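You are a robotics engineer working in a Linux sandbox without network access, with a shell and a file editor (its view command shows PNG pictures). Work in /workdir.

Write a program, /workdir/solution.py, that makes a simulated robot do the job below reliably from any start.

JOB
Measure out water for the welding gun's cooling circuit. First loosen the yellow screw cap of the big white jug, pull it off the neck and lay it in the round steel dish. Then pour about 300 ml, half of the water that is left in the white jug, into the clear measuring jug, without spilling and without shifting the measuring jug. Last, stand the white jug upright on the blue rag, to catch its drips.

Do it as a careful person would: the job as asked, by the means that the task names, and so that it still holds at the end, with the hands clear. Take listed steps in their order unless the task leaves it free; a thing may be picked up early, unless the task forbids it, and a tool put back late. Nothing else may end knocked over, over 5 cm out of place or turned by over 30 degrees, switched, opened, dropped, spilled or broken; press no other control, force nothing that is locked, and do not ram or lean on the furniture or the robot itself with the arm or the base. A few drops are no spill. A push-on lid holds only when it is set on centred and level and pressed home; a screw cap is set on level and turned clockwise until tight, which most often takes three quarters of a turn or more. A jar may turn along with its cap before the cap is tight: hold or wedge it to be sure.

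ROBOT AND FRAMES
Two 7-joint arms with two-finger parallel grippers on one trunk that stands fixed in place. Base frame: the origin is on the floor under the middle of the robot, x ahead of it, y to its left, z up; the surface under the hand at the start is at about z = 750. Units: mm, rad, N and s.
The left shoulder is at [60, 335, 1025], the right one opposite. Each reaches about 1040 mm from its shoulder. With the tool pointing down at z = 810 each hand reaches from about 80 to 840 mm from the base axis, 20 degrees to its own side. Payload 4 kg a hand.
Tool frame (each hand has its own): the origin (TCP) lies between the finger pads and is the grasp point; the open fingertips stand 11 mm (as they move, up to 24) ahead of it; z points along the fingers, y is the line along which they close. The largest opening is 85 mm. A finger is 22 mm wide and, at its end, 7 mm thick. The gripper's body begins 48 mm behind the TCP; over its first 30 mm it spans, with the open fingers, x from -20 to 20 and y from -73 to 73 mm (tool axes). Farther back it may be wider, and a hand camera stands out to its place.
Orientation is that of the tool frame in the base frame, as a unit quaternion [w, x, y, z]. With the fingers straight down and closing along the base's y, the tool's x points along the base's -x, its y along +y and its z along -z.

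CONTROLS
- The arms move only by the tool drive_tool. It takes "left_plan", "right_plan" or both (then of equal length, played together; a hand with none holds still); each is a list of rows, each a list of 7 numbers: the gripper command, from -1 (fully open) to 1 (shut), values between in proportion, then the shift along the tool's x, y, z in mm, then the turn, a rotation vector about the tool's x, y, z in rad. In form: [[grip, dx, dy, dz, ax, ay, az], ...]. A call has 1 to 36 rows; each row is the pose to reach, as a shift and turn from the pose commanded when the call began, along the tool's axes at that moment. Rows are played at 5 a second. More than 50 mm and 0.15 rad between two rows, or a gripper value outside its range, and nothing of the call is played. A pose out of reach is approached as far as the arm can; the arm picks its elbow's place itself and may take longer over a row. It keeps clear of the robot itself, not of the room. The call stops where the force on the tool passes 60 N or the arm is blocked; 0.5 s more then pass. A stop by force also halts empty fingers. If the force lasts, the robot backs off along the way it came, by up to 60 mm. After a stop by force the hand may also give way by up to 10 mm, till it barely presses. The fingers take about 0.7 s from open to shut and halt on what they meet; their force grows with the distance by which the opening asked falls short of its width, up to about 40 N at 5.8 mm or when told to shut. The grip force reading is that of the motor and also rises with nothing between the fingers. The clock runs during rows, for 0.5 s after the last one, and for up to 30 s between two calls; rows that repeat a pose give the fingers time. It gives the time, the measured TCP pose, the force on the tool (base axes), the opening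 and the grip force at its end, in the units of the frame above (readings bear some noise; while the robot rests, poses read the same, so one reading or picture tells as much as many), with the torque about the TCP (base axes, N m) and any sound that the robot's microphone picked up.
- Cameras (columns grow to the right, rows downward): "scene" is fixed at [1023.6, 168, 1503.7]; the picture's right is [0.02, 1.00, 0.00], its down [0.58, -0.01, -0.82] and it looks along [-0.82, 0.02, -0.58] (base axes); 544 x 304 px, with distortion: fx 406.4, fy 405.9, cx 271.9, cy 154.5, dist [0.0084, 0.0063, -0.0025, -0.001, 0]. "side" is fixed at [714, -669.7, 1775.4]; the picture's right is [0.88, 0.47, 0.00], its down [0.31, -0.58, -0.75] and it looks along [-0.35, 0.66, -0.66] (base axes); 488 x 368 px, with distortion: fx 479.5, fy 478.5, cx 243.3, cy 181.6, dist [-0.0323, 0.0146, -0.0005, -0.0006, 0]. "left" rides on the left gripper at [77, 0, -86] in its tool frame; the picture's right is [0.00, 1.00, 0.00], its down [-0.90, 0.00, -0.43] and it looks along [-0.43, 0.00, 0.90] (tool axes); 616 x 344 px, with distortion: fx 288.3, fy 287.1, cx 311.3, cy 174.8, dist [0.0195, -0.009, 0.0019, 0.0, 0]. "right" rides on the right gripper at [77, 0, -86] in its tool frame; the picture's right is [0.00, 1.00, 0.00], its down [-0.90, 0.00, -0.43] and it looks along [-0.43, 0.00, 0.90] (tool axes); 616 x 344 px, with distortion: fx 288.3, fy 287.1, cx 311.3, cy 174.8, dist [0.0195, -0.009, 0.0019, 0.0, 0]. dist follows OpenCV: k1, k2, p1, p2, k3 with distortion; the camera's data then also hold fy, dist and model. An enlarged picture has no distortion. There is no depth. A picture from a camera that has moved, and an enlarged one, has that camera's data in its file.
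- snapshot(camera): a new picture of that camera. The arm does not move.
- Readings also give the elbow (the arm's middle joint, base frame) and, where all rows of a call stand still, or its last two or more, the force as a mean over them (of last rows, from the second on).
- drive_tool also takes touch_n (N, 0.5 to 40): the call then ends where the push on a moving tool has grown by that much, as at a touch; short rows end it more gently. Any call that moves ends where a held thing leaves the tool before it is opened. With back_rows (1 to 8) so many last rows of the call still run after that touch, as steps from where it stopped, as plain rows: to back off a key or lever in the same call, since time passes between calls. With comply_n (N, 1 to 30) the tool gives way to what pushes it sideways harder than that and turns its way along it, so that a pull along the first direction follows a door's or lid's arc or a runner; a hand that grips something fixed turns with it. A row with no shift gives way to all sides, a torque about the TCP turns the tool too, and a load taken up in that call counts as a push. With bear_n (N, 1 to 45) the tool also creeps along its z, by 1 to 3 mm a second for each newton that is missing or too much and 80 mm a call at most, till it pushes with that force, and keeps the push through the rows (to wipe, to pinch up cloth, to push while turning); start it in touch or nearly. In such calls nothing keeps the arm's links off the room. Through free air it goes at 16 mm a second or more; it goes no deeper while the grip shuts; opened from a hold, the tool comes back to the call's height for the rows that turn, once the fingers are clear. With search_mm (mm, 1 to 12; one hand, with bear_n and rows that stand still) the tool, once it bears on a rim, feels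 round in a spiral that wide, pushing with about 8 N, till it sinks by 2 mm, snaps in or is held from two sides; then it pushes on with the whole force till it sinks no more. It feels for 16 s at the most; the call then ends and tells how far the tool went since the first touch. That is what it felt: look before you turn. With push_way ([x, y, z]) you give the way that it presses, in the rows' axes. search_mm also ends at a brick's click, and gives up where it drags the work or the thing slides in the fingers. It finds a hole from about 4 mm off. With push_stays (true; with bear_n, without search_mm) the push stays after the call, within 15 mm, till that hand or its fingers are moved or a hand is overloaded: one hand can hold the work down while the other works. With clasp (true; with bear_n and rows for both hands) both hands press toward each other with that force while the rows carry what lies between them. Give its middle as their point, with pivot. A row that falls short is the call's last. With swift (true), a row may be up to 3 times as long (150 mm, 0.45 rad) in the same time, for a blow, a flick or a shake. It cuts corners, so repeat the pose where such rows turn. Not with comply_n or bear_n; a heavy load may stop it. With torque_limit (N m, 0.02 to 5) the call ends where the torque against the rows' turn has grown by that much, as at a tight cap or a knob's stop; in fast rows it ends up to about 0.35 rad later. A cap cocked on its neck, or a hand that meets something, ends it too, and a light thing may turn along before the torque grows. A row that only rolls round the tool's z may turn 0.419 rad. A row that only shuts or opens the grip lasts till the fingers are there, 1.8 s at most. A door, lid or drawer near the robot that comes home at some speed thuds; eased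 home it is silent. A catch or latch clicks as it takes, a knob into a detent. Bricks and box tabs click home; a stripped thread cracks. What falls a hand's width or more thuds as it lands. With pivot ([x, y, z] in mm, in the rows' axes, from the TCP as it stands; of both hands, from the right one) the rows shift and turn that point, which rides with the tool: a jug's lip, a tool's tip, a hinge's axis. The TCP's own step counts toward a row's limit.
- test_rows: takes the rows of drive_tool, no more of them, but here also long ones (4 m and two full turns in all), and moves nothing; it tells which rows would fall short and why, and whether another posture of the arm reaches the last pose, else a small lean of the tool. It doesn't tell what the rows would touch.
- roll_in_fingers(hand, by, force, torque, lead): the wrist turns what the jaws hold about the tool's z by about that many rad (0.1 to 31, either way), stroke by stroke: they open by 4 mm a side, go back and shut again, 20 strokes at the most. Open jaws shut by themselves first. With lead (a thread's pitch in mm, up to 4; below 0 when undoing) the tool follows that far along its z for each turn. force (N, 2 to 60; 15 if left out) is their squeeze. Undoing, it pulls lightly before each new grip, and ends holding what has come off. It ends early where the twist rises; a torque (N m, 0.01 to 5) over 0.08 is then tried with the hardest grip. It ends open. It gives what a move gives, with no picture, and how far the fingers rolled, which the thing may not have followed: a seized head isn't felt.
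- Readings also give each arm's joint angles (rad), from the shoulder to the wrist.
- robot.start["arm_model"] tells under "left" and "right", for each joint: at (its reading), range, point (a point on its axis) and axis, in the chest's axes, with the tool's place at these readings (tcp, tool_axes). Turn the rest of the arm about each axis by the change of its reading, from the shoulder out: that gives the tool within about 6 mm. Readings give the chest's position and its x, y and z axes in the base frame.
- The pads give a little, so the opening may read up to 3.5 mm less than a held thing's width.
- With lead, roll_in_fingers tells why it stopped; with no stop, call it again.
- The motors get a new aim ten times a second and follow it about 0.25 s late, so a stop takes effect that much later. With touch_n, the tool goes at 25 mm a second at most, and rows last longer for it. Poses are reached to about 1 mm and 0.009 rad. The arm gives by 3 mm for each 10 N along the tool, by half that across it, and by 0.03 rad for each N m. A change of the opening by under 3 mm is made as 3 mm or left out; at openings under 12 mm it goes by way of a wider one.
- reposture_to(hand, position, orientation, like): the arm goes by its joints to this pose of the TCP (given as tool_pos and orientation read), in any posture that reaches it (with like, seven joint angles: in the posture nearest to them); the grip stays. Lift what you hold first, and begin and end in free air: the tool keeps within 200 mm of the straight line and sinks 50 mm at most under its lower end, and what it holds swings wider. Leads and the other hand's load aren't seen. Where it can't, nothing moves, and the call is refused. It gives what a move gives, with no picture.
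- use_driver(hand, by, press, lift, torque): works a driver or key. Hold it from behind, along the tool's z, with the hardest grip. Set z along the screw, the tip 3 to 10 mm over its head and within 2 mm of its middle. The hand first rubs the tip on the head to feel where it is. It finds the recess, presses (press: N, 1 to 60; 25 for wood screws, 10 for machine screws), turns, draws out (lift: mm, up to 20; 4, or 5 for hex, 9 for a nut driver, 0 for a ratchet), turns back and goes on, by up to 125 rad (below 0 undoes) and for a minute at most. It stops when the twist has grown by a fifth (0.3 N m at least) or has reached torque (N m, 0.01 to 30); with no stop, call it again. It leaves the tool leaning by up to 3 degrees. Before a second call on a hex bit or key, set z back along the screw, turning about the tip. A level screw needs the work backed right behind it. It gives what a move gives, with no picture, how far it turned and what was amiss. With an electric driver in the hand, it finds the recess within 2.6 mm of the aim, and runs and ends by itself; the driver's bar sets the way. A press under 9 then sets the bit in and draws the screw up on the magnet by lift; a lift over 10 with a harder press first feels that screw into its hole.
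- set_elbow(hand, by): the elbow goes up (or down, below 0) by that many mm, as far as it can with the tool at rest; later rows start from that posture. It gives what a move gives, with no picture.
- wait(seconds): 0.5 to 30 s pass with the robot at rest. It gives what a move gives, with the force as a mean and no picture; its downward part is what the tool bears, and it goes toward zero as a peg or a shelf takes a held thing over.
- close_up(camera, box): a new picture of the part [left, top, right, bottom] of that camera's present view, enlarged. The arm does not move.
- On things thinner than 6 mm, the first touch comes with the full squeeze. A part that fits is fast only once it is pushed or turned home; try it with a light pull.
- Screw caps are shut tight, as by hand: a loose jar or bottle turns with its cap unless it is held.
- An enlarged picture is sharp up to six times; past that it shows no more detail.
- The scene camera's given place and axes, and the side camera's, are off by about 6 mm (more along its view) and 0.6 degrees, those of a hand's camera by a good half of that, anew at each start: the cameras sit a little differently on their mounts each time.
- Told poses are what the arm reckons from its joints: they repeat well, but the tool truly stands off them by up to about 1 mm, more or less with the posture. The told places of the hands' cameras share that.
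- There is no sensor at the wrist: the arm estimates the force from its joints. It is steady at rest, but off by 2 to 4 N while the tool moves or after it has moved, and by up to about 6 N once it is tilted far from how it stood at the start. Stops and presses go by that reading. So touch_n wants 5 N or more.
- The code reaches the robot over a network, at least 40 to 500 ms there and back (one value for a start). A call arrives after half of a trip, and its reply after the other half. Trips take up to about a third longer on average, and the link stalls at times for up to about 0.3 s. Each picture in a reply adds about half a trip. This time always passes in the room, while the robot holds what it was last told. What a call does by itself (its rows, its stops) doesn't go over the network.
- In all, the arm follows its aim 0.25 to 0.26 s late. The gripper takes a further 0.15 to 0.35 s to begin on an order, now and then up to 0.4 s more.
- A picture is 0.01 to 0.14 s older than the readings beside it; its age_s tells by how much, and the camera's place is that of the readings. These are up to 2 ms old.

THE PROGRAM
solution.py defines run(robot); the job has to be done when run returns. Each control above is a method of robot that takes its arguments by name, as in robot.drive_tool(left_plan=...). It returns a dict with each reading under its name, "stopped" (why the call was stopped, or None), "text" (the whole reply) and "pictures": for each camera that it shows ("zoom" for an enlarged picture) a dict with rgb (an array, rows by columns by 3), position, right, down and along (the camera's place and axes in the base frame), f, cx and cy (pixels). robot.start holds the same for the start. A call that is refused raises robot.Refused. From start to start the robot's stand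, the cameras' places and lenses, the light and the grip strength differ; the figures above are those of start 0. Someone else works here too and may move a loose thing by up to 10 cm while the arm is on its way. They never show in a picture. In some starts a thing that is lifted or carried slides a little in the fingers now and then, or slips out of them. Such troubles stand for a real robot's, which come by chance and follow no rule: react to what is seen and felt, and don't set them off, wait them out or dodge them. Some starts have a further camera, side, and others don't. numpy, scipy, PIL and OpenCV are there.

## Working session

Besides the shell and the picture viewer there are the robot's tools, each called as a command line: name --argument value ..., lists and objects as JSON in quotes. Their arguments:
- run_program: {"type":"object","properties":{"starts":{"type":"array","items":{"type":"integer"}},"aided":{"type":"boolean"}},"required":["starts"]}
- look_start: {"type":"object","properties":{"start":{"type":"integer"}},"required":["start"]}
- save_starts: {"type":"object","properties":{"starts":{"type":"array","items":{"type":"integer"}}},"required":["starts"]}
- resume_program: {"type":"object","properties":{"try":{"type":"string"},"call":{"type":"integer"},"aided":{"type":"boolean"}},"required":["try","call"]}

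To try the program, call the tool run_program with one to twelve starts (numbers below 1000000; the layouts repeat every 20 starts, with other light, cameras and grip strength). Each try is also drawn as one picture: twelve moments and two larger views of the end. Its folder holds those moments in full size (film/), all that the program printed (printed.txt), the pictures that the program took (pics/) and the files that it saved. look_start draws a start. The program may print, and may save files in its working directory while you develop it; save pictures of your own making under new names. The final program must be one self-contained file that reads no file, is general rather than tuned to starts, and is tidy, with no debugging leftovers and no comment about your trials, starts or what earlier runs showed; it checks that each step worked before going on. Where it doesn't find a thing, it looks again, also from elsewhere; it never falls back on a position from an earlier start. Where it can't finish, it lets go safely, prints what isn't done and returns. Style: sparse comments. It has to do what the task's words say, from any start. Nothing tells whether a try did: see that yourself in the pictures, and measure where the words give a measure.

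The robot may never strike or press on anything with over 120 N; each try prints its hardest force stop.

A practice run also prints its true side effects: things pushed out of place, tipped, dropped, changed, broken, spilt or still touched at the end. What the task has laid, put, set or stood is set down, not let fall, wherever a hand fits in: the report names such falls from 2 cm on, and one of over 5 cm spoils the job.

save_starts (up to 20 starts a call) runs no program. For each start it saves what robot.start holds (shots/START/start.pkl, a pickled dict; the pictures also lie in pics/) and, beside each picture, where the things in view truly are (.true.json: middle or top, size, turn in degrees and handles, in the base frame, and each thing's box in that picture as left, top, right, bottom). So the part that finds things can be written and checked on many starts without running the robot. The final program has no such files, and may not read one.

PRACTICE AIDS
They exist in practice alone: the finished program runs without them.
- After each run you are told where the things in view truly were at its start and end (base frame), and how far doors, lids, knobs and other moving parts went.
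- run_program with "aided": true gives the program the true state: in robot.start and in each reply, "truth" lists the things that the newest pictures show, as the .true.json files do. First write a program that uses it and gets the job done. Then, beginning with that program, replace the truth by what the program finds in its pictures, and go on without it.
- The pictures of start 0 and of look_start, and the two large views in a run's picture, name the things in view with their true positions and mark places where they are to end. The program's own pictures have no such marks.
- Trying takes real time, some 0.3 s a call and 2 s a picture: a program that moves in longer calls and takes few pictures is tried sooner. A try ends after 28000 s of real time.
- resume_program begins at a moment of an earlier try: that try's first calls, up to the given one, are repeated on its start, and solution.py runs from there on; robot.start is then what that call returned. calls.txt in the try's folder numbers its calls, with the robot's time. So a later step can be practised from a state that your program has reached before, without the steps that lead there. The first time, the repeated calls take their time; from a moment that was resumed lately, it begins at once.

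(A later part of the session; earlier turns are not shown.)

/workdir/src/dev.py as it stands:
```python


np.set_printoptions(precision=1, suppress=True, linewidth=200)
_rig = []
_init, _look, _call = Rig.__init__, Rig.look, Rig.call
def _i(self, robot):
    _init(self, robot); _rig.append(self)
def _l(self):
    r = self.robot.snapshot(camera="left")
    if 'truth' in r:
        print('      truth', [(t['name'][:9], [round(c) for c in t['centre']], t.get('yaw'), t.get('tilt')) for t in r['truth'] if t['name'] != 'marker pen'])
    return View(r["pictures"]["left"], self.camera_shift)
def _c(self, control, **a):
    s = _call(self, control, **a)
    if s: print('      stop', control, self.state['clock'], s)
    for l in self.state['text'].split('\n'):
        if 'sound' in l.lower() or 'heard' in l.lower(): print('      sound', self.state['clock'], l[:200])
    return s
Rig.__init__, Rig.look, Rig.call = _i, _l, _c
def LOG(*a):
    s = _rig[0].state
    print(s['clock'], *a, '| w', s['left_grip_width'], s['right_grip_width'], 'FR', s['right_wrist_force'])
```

View /workdir/v/a.png

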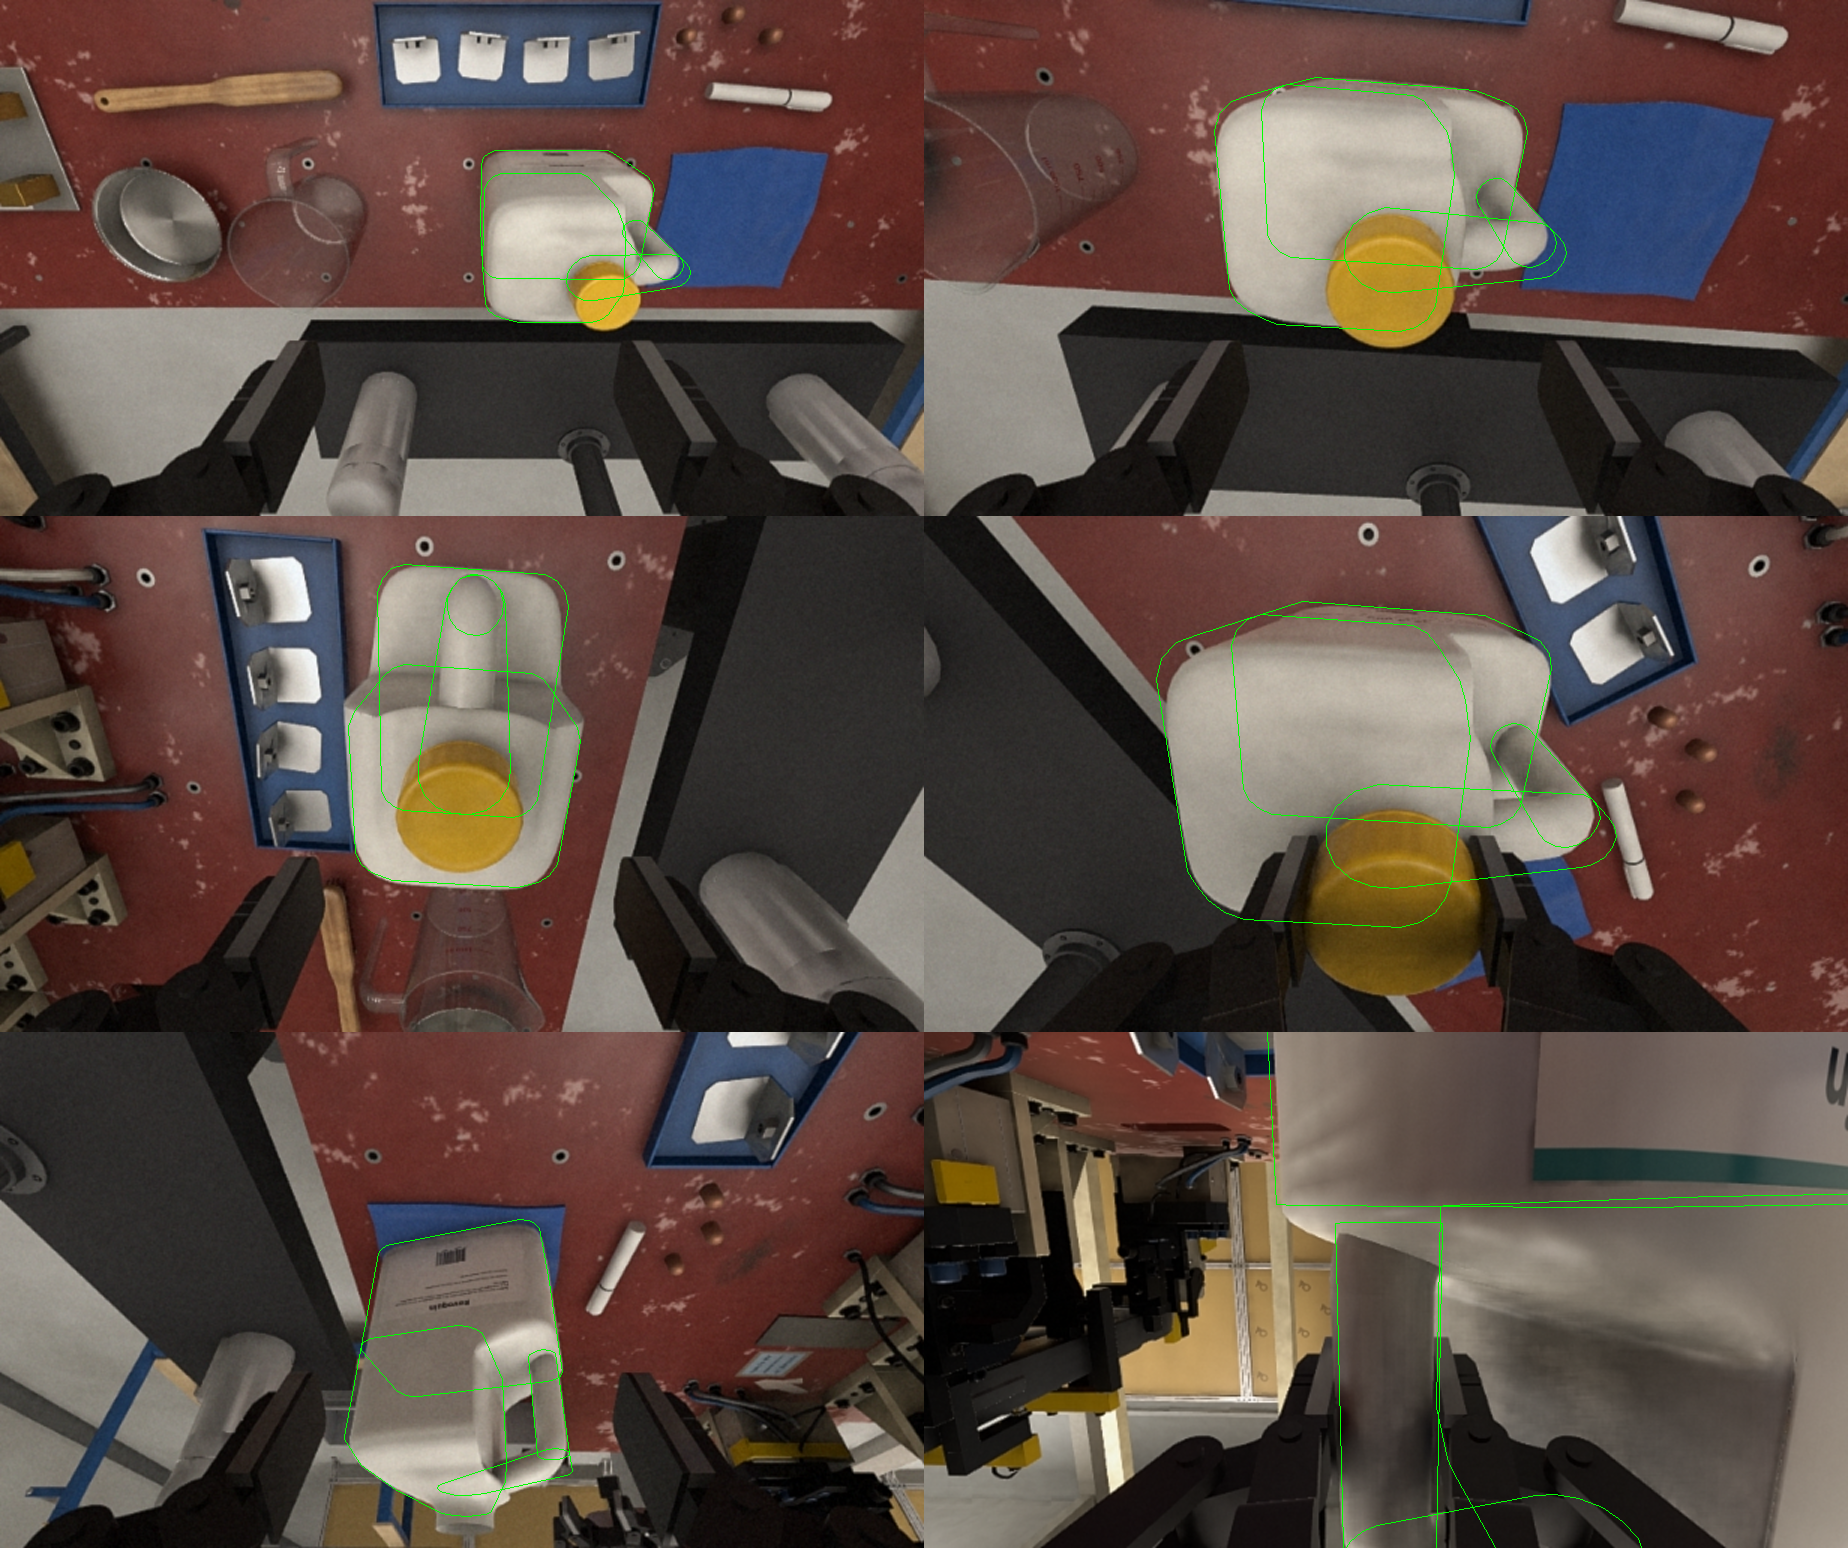

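```bash
cd /workdir; python3 - <<'E'
import cv2,numpy as np
fs=['runs/008_start2/pics/054_left','runs/008_start2/pics/063_left','runs/008_start2/pics/066_left','runs/008_start2/pics/068_left','runs/007_start1/pics/066_left','runs/006_start1/pics/104_left']
import glob; print(glob.glob('runs/006_start1/pics/10*_left.png'))
ims=[cv2.resize(cv2.imread(f+'.png')[::-1,::-1],None,fx=1.5,fy=1.5,interpolation=cv2.INTER_CUBIC) for f in fs[:5]+[sorted(glob.glob('runs/006_start1/pics/10*_left.png'))[0][:-4]]]
cv2.imwrite('v/a.png',np.vstack([np.hstack(ims[i:i+2]) for i in(0,2,4)]))
E
```

```text
['runs/006_start1/pics/100_left.png', 'runs/006_start1/pics/107_left.png', 'runs/006_start1/pics/103_left.png', 'runs/006_start1/pics/105_left.png']
```

View /workdir/v/a.png

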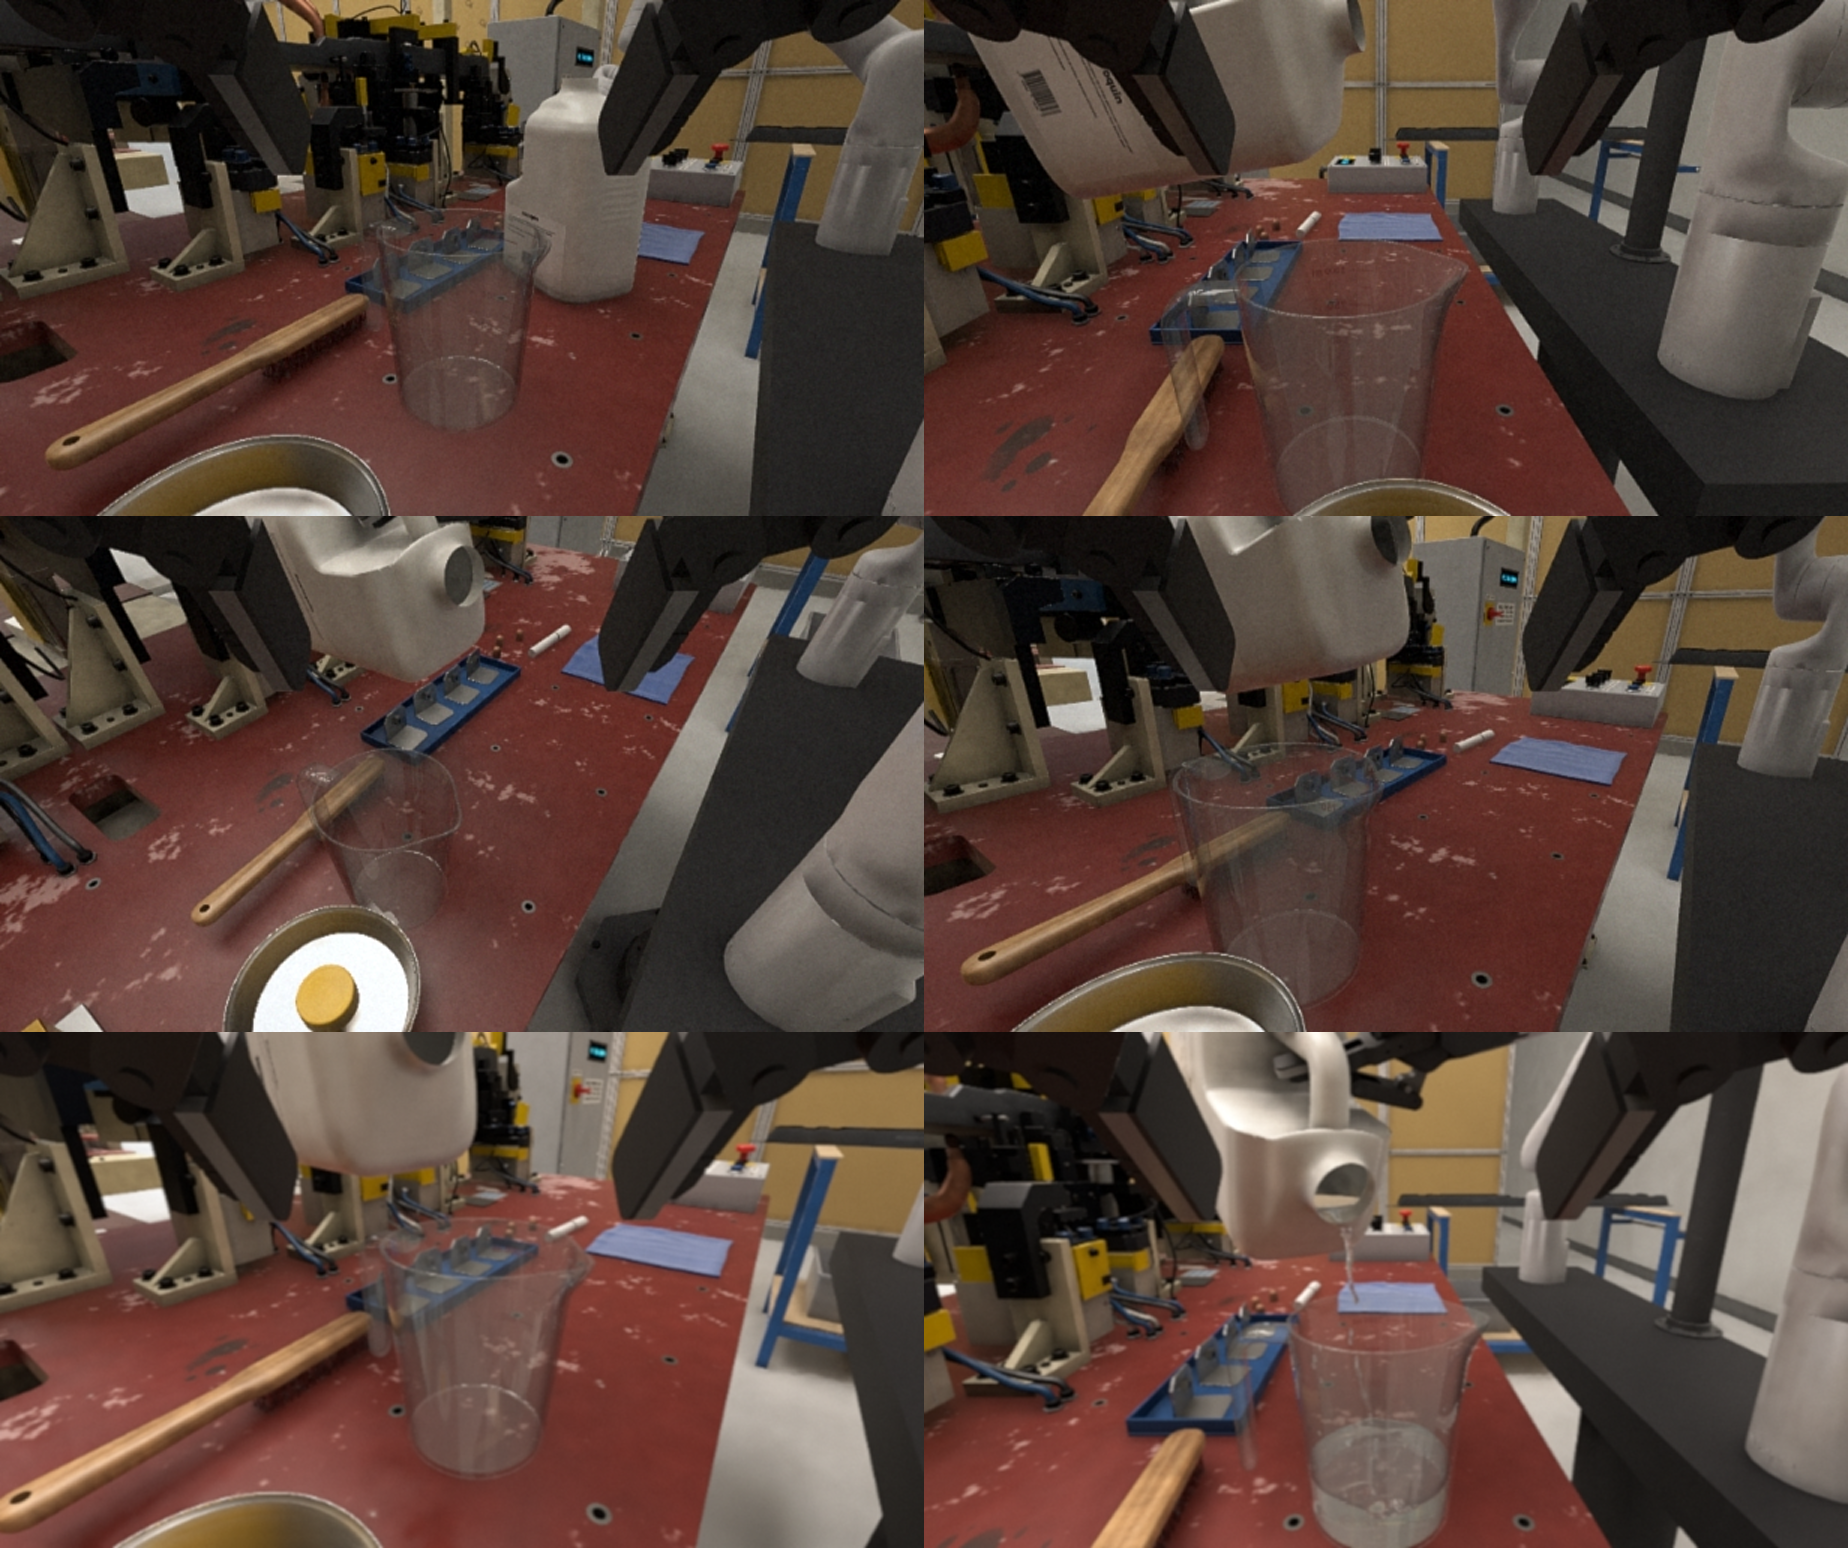

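```bash
cd /workdir; ls; cat build.sh; wc -l src/*; cat src/a_geo.py src/b_see.py
```

```text
build.sh
camcorr1.npy
e1.py
e2.py
e3.py
e4.py
e5.py
e6.py
k2.py
k3.py
k4.py
kin.py
lib0.py
mont.py
mt.py
ortho.py
ov.py
pics
pr.py
runs
shots
solution.py
src
start0
summ.py
t1.py
t2.py
t3.py
t4.py
tp.py
tri.py
v
x1.py
cat src/a_geo.py src/b_see.py src/c_rig.py src/d_job.py src/dev.py > solution.py
   80 src/a_geo.py
  163 src/b_see.py
   76 src/c_rig.py
  188 src/d_job.py
   22 src/dev.py
  529 total
"""Uncap the white jug, pour half of its water into the measuring jug, stand it on the rag."""
import cv2
import numpy as np
from scipy.ndimage import map_coordinates
from scipy.spatial.transform import Rotation

X, Y, Z = np.eye(3)
BENCH = 750.0

# Sizes in mm. Jug frame: origin under the neck, x away from the handle, z up.
JUG_TOP, NECK_RADIUS = 268.0, 21.0
BAR, BAR_WIDTH = np.array([-70.0, 0.0, 171.0]), 24.0
LIP = np.array([19.0, 0.0, JUG_TOP])
CAP_WIDTH, CAP_HEIGHT, CAP_MIDDLE = 48.0, 22.0, 260.0
DISH_RIM, DISH_RADIUS, DISH_FLOOR = 42.0, 74.5, 14.0
CUP_RIM, CUP_RADIUS, CUP_FLOOR, CUP_FLOOR_RADIUS = 144.0, 59.3, 4.0, 48.5
CUP_SCALE = ([4.0, 37.5, 67.5, 95.0], [0.0, 250.0, 500.0, 750.0])
RAG_HALF, RAG_TOP = 93.0, 3.0


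class Setback(Exception):
    """A step did not work as planned."""


def unit(v):
    return np.asarray(v, float) / np.linalg.norm(v)


def toward(degrees):
    a = np.radians(degrees)
    return np.stack([np.cos(a), np.sin(a), 0 * a], -1)


def bearing(v):
    return np.degrees(np.arctan2(v[1], v[0]))


def wrap(degrees, period=360.0):
    return (degrees + period / 2) % period - period / 2


def apart(a, b):
    return float(np.linalg.norm((a - b)[:2]))


def at_height(point, height):
    return np.array([point[0], point[1], BENCH + height])


def turn(axis, degrees):
    return Rotation.from_rotvec(np.radians(degrees) * axis).as_matrix()


def frame(z, y):
    z = unit(z)
    y = unit(y - z * (y @ z))
    return np.column_stack([np.cross(y, z), y, z])


def downward(yaw):
    """Tool pointing down, its camera on the side of this bearing."""
    return frame(-Z, toward(yaw - 90))


def camera_pose(place, target):
    """Tool pose that puts the hand camera at place, under the fingers, looking at target."""
    along = unit(target - place)
    down = unit(Z - along * along[2])
    axes = frame(0.903 * along - 0.43 * down, np.cross(down, along))
    return place - axes @ [77.0, 0.0, -86.0], axes


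def jug_axes(heading, tilt=0.0):
    return turn(Z, heading) @ turn(Y, tilt)


# The bar is taken from the side, so that the pads bear the jug's tipping moment.
BAR_GRASP = frame(toward(-65) - np.tan(np.radians(15)) * Z, toward(25))


class View:
    """A picture with its camera model, colour maps and edge directions."""

    def __init__(self, picture, shift=np.zeros(3)):
        self.axes = np.array([picture["right"], picture["down"], picture["along"]], float)
        self.place = np.array(picture["position"], float) + shift @ self.axes
        self.focal = np.array([picture["f"], picture.get("fy", picture["f"])], float)
        self.centre = np.array([picture["cx"], picture["cy"]], float)
        self.dist = np.array(picture.get("dist", np.zeros(5)), float)
        rgb = cv2.GaussianBlur(np.asarray(picture["rgb"], np.float32), (0, 0), 0.8) + 4
        r, g, b = cv2.split(rgb)
        self.light = rgb.mean(2)
        self.red = (r - g) / (r + g)
        self.blue = (b - r) / (b + r)
        self.yellow = ((g - b) / (g + b) > 0.3) & (self.red < 0.25) & (self.red > 0) & (r > 60)
        slope = (cv2.Sobel(rgb, -1, 1, 0) + 1j * cv2.Sobel(rgb, -1, 0, 1)) / 8
        twice = (slope ** 2).mean(2)
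        real, imag, power = (cv2.GaussianBlur(m, (0, 0), 1.0) for m in
                             (twice.real.copy(), twice.imag.copy(), (abs(slope) ** 2).mean(2)))
        self.edge = (real + 1j * imag) / (power + 1 + 2 * np.percentile(power, 25))

    def pixel(self, points):
        d = (points - self.place) @ self.axes.T
        xy = np.clip(d[..., :2] / np.maximum(d[..., 2:], 1), -2, 2)
        x, y = xy[..., 0], xy[..., 1]
        k1, k2, p1, p2, k3 = self.dist
        s = x * x + y * y
        radial = 1 + s * (k1 + s * (k2 + s * k3))
        xy = np.stack([x * radial + 2 * p1 * x * y + p2 * (s + 2 * x * x),
                       y * radial + 2 * p2 * x * y + p1 * (s + 2 * y * y)], -1)
        return xy * self.focal + self.centre

    def ground(self, pixels, height):
        """Where these pixels' rays meet the plane at this height over the bench."""
        xy = ((np.reshape(pixels, (-1, 2)) - self.centre) / self.focal)[:, None]
        xy = cv2.undistortPoints(xy, np.eye(3), self.dist)[:, 0]
        rays = np.column_stack([xy, np.ones(len(xy))]) @ self.axes
        return self.place + rays * (BENCH + height - self.place[2]) / np.minimum(rays[:, 2:], -1e-3)

    def sample(self, image, points, outside=0.0):
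        uv = self.pixel(points)
        return map_coordinates(image, [uv[..., 1], uv[..., 0]], order=1, cval=outside)

    def ring(self, centres, radius, axes=np.eye(3), count=48):
        """How well edges follow a circle about each centre, from -1 to 1."""
        out = toward(np.arange(count) * 360 / count) @ axes.T
        points = centres[:, None] + radius * out
        way = (self.pixel(points + np.cross(axes[:, 2], out)) - self.pixel(points)) @ [1, 1j]
        return -(self.sample(self.edge, points) * np.exp(-2j * np.angle(way))).real.mean(1)

    def paleness(self, centres, radius):
        """How much less red a disc about each centre is than the bench round it."""
        out = toward(np.arange(0, 360, 30))
        inner, outer = (self.sample(self.red, centres[:, None] + k * radius * out, 0.15) for k in (0.8, 1.3))
        return np.percentile(outer, 70, axis=1) - np.percentile(inner, 70, axis=1)


def search(score, centre, reach, step):
    """Best place and its score on a grid about centre, refined twice."""
    reach = np.array(reach, float)
    for _ in range(3):
        lines = [np.arange(-(r // step), r // step + 1) * step for r in reach]
        grid = centre + np.stack(np.meshgrid(*lines), -1).reshape(-1, 3)
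        scores = np.concatenate([score(part) for part in np.array_split(grid, len(grid) // 4000 + 1)])
        centre = grid[scores.argmax()]
        reach, step = np.where(reach > 0, 1.01 * step, 0), step / 3
    return centre, float(scores.max())


def find_caps(view, height):
    """Yellow blobs that have the cap's size and shape if their middle is at this height."""
    mask = cv2.morphologyEx(view.yellow.astype(np.uint8), cv2.MORPH_OPEN, np.ones((3, 3)))
    found = []
    for outline in cv2.findContours(mask, cv2.RETR_EXTERNAL, cv2.CHAIN_APPROX_NONE)[0]:
        if len(outline) < 20:
            continue
        hull = cv2.convexHull(view.ground(outline.astype(float), height)[:, :2].astype(np.float32))
        moments, sides = cv2.moments(hull), sorted(cv2.minAreaRect(hull)[1])
        if not 0.8 * CAP_WIDTH < sides[0] < 1.2 * CAP_WIDTH:
            continue
        place = at_height(np.array([moments["m10"], moments["m01"]]) / moments["m00"], height)
        length = CAP_WIDTH + CAP_HEIGHT * apart(place, view.place) / (view.place[2] - place[2])
        if sides[1] < 1.2 * length and moments["m00"] < 0.92 * sides[0] * sides[1]:
            found.append((abs(sides[0] - CAP_WIDTH) + abs(sides[1] - length) / 2, place))
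    return [place for _, place in sorted(found, key=lambda f: f[0])]


def jug_parts():
    """Convex pieces of the white jug, as points in its frame."""
    out = toward(np.arange(0, 360, 22.5) + 11)

    def slab(back, front, half, height):
        corners = np.where(out > 0, [front - 21, half - 21, 0], [back + 21, 21 - half, 0])
        return corners + 21 * out + height * Z

    bar = [[BAR[0], 0, height] + BAR_WIDTH / 2 * out for height in (120, 205)]
    return [np.vstack(part) for part in (
        [slab(-85, 85, 59, 3), slab(-85, 85, 59, 115)],
        [slab(-26, 85, 59, 115), slab(-26, 85, 59, 195), slab(-26, 72, 51, 213), slab(-21, 21, 21, 240)],
        bar, [bar[1], bar[1] + 13 * Z, slab(-21, 21, 21, 225)])]


def find_heading(views, base):
    """The heading whose outline best covers the white of the jug, and the share that it covers."""
    headings, parts = np.arange(0, 360, 2.0), jug_parts()
    gain, area = np.zeros((2, len(headings)))
    for view in views:
        white = np.nanmedian(view.sample(view.red, base + 190 * Z + 40 * toward(headings), np.nan))
        vote = np.clip((0.07 - abs(view.red - min(0.08, np.nan_to_num(white)))) / 0.03, -1, 1)
        vote[view.yellow | (view.light < 60) & (vote > 0)] = 0
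        for i, heading in enumerate(headings):
            mask = np.zeros(vote.shape, np.uint8)
            for part in parts:
                outline = view.pixel(base + part @ jug_axes(heading).T)
                cv2.fillConvexPoly(mask, cv2.convexHull(np.round(16 * outline).astype(np.int32)), 1, shift=4)
            votes = vote[mask > 0]
            gain[i] += votes.sum() / np.sqrt(vote.size)
            area[i] += abs(votes).sum() / np.sqrt(vote.size)
    best = gain.argmax()
    return headings[best], gain[best] / max(area[best], 1e-6)


def find_dish(view, near, reach):
    def score(places):
        rim = places + DISH_RIM * Z
        return view.ring(rim, DISH_RADIUS) * np.clip(view.paleness(rim, DISH_RADIUS) / 0.12, 0, 1)

    place, quality = search(score, at_height(near, 0), [*reach, 0], 5.0)
    return place, quality


def find_cup(view, near, reach):
    """The clear measuring jug, by the circles of its rim and floor."""
    def score(places):
        rim = places + CUP_RIM * Z
        circles = view.ring(rim, CUP_RADIUS) + view.ring(places + CUP_FLOOR * Z, CUP_FLOOR_RADIUS)
        return circles / 2 * np.clip((0.16 - view.paleness(rim, CUP_RADIUS)) / 0.06, 0, 1)

    place, quality = search(score, at_height(near, 0), [*reach, 0], 3.0)
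    return place, quality


def find_rag(view, near, reach):
    """The rag's middle and turn: a square with blue inside and none round it."""
    blue = np.clip((view.blue - 0.15) / 0.1, 0, 1)
    bench = np.clip((view.red - 0.08) / 0.04, 0, 1) * ~view.yellow
    vote = blue - bench
    line = np.linspace(-1, 1, 8)
    square = np.array([[a, b, 0] for a in line for b in line])
    border = square[abs(square).max(1) == 1]
    inside = np.vstack([square * (RAG_HALF - 20), border * (RAG_HALF - 4), border * (RAG_HALF - 11)])
    outside = np.vstack([border * (RAG_HALF + 4), border * (RAG_HALF + 11)])
    fits = []
    for yaw in range(-45, 45, 5):
        def score(places):
            votes = view.sample(vote, places[:, None] + inside @ turn(Z, yaw).T)
            spill = view.sample(blue, places[:, None] + outside @ turn(Z, yaw).T)
            return (votes.sum(1) - spill.sum(1)) / len(inside)

        fits.append((*search(score, at_height(near, RAG_TOP), [*reach, 0], 15.0), yaw))
    return max(fits, key=lambda fit: fit[1])
```

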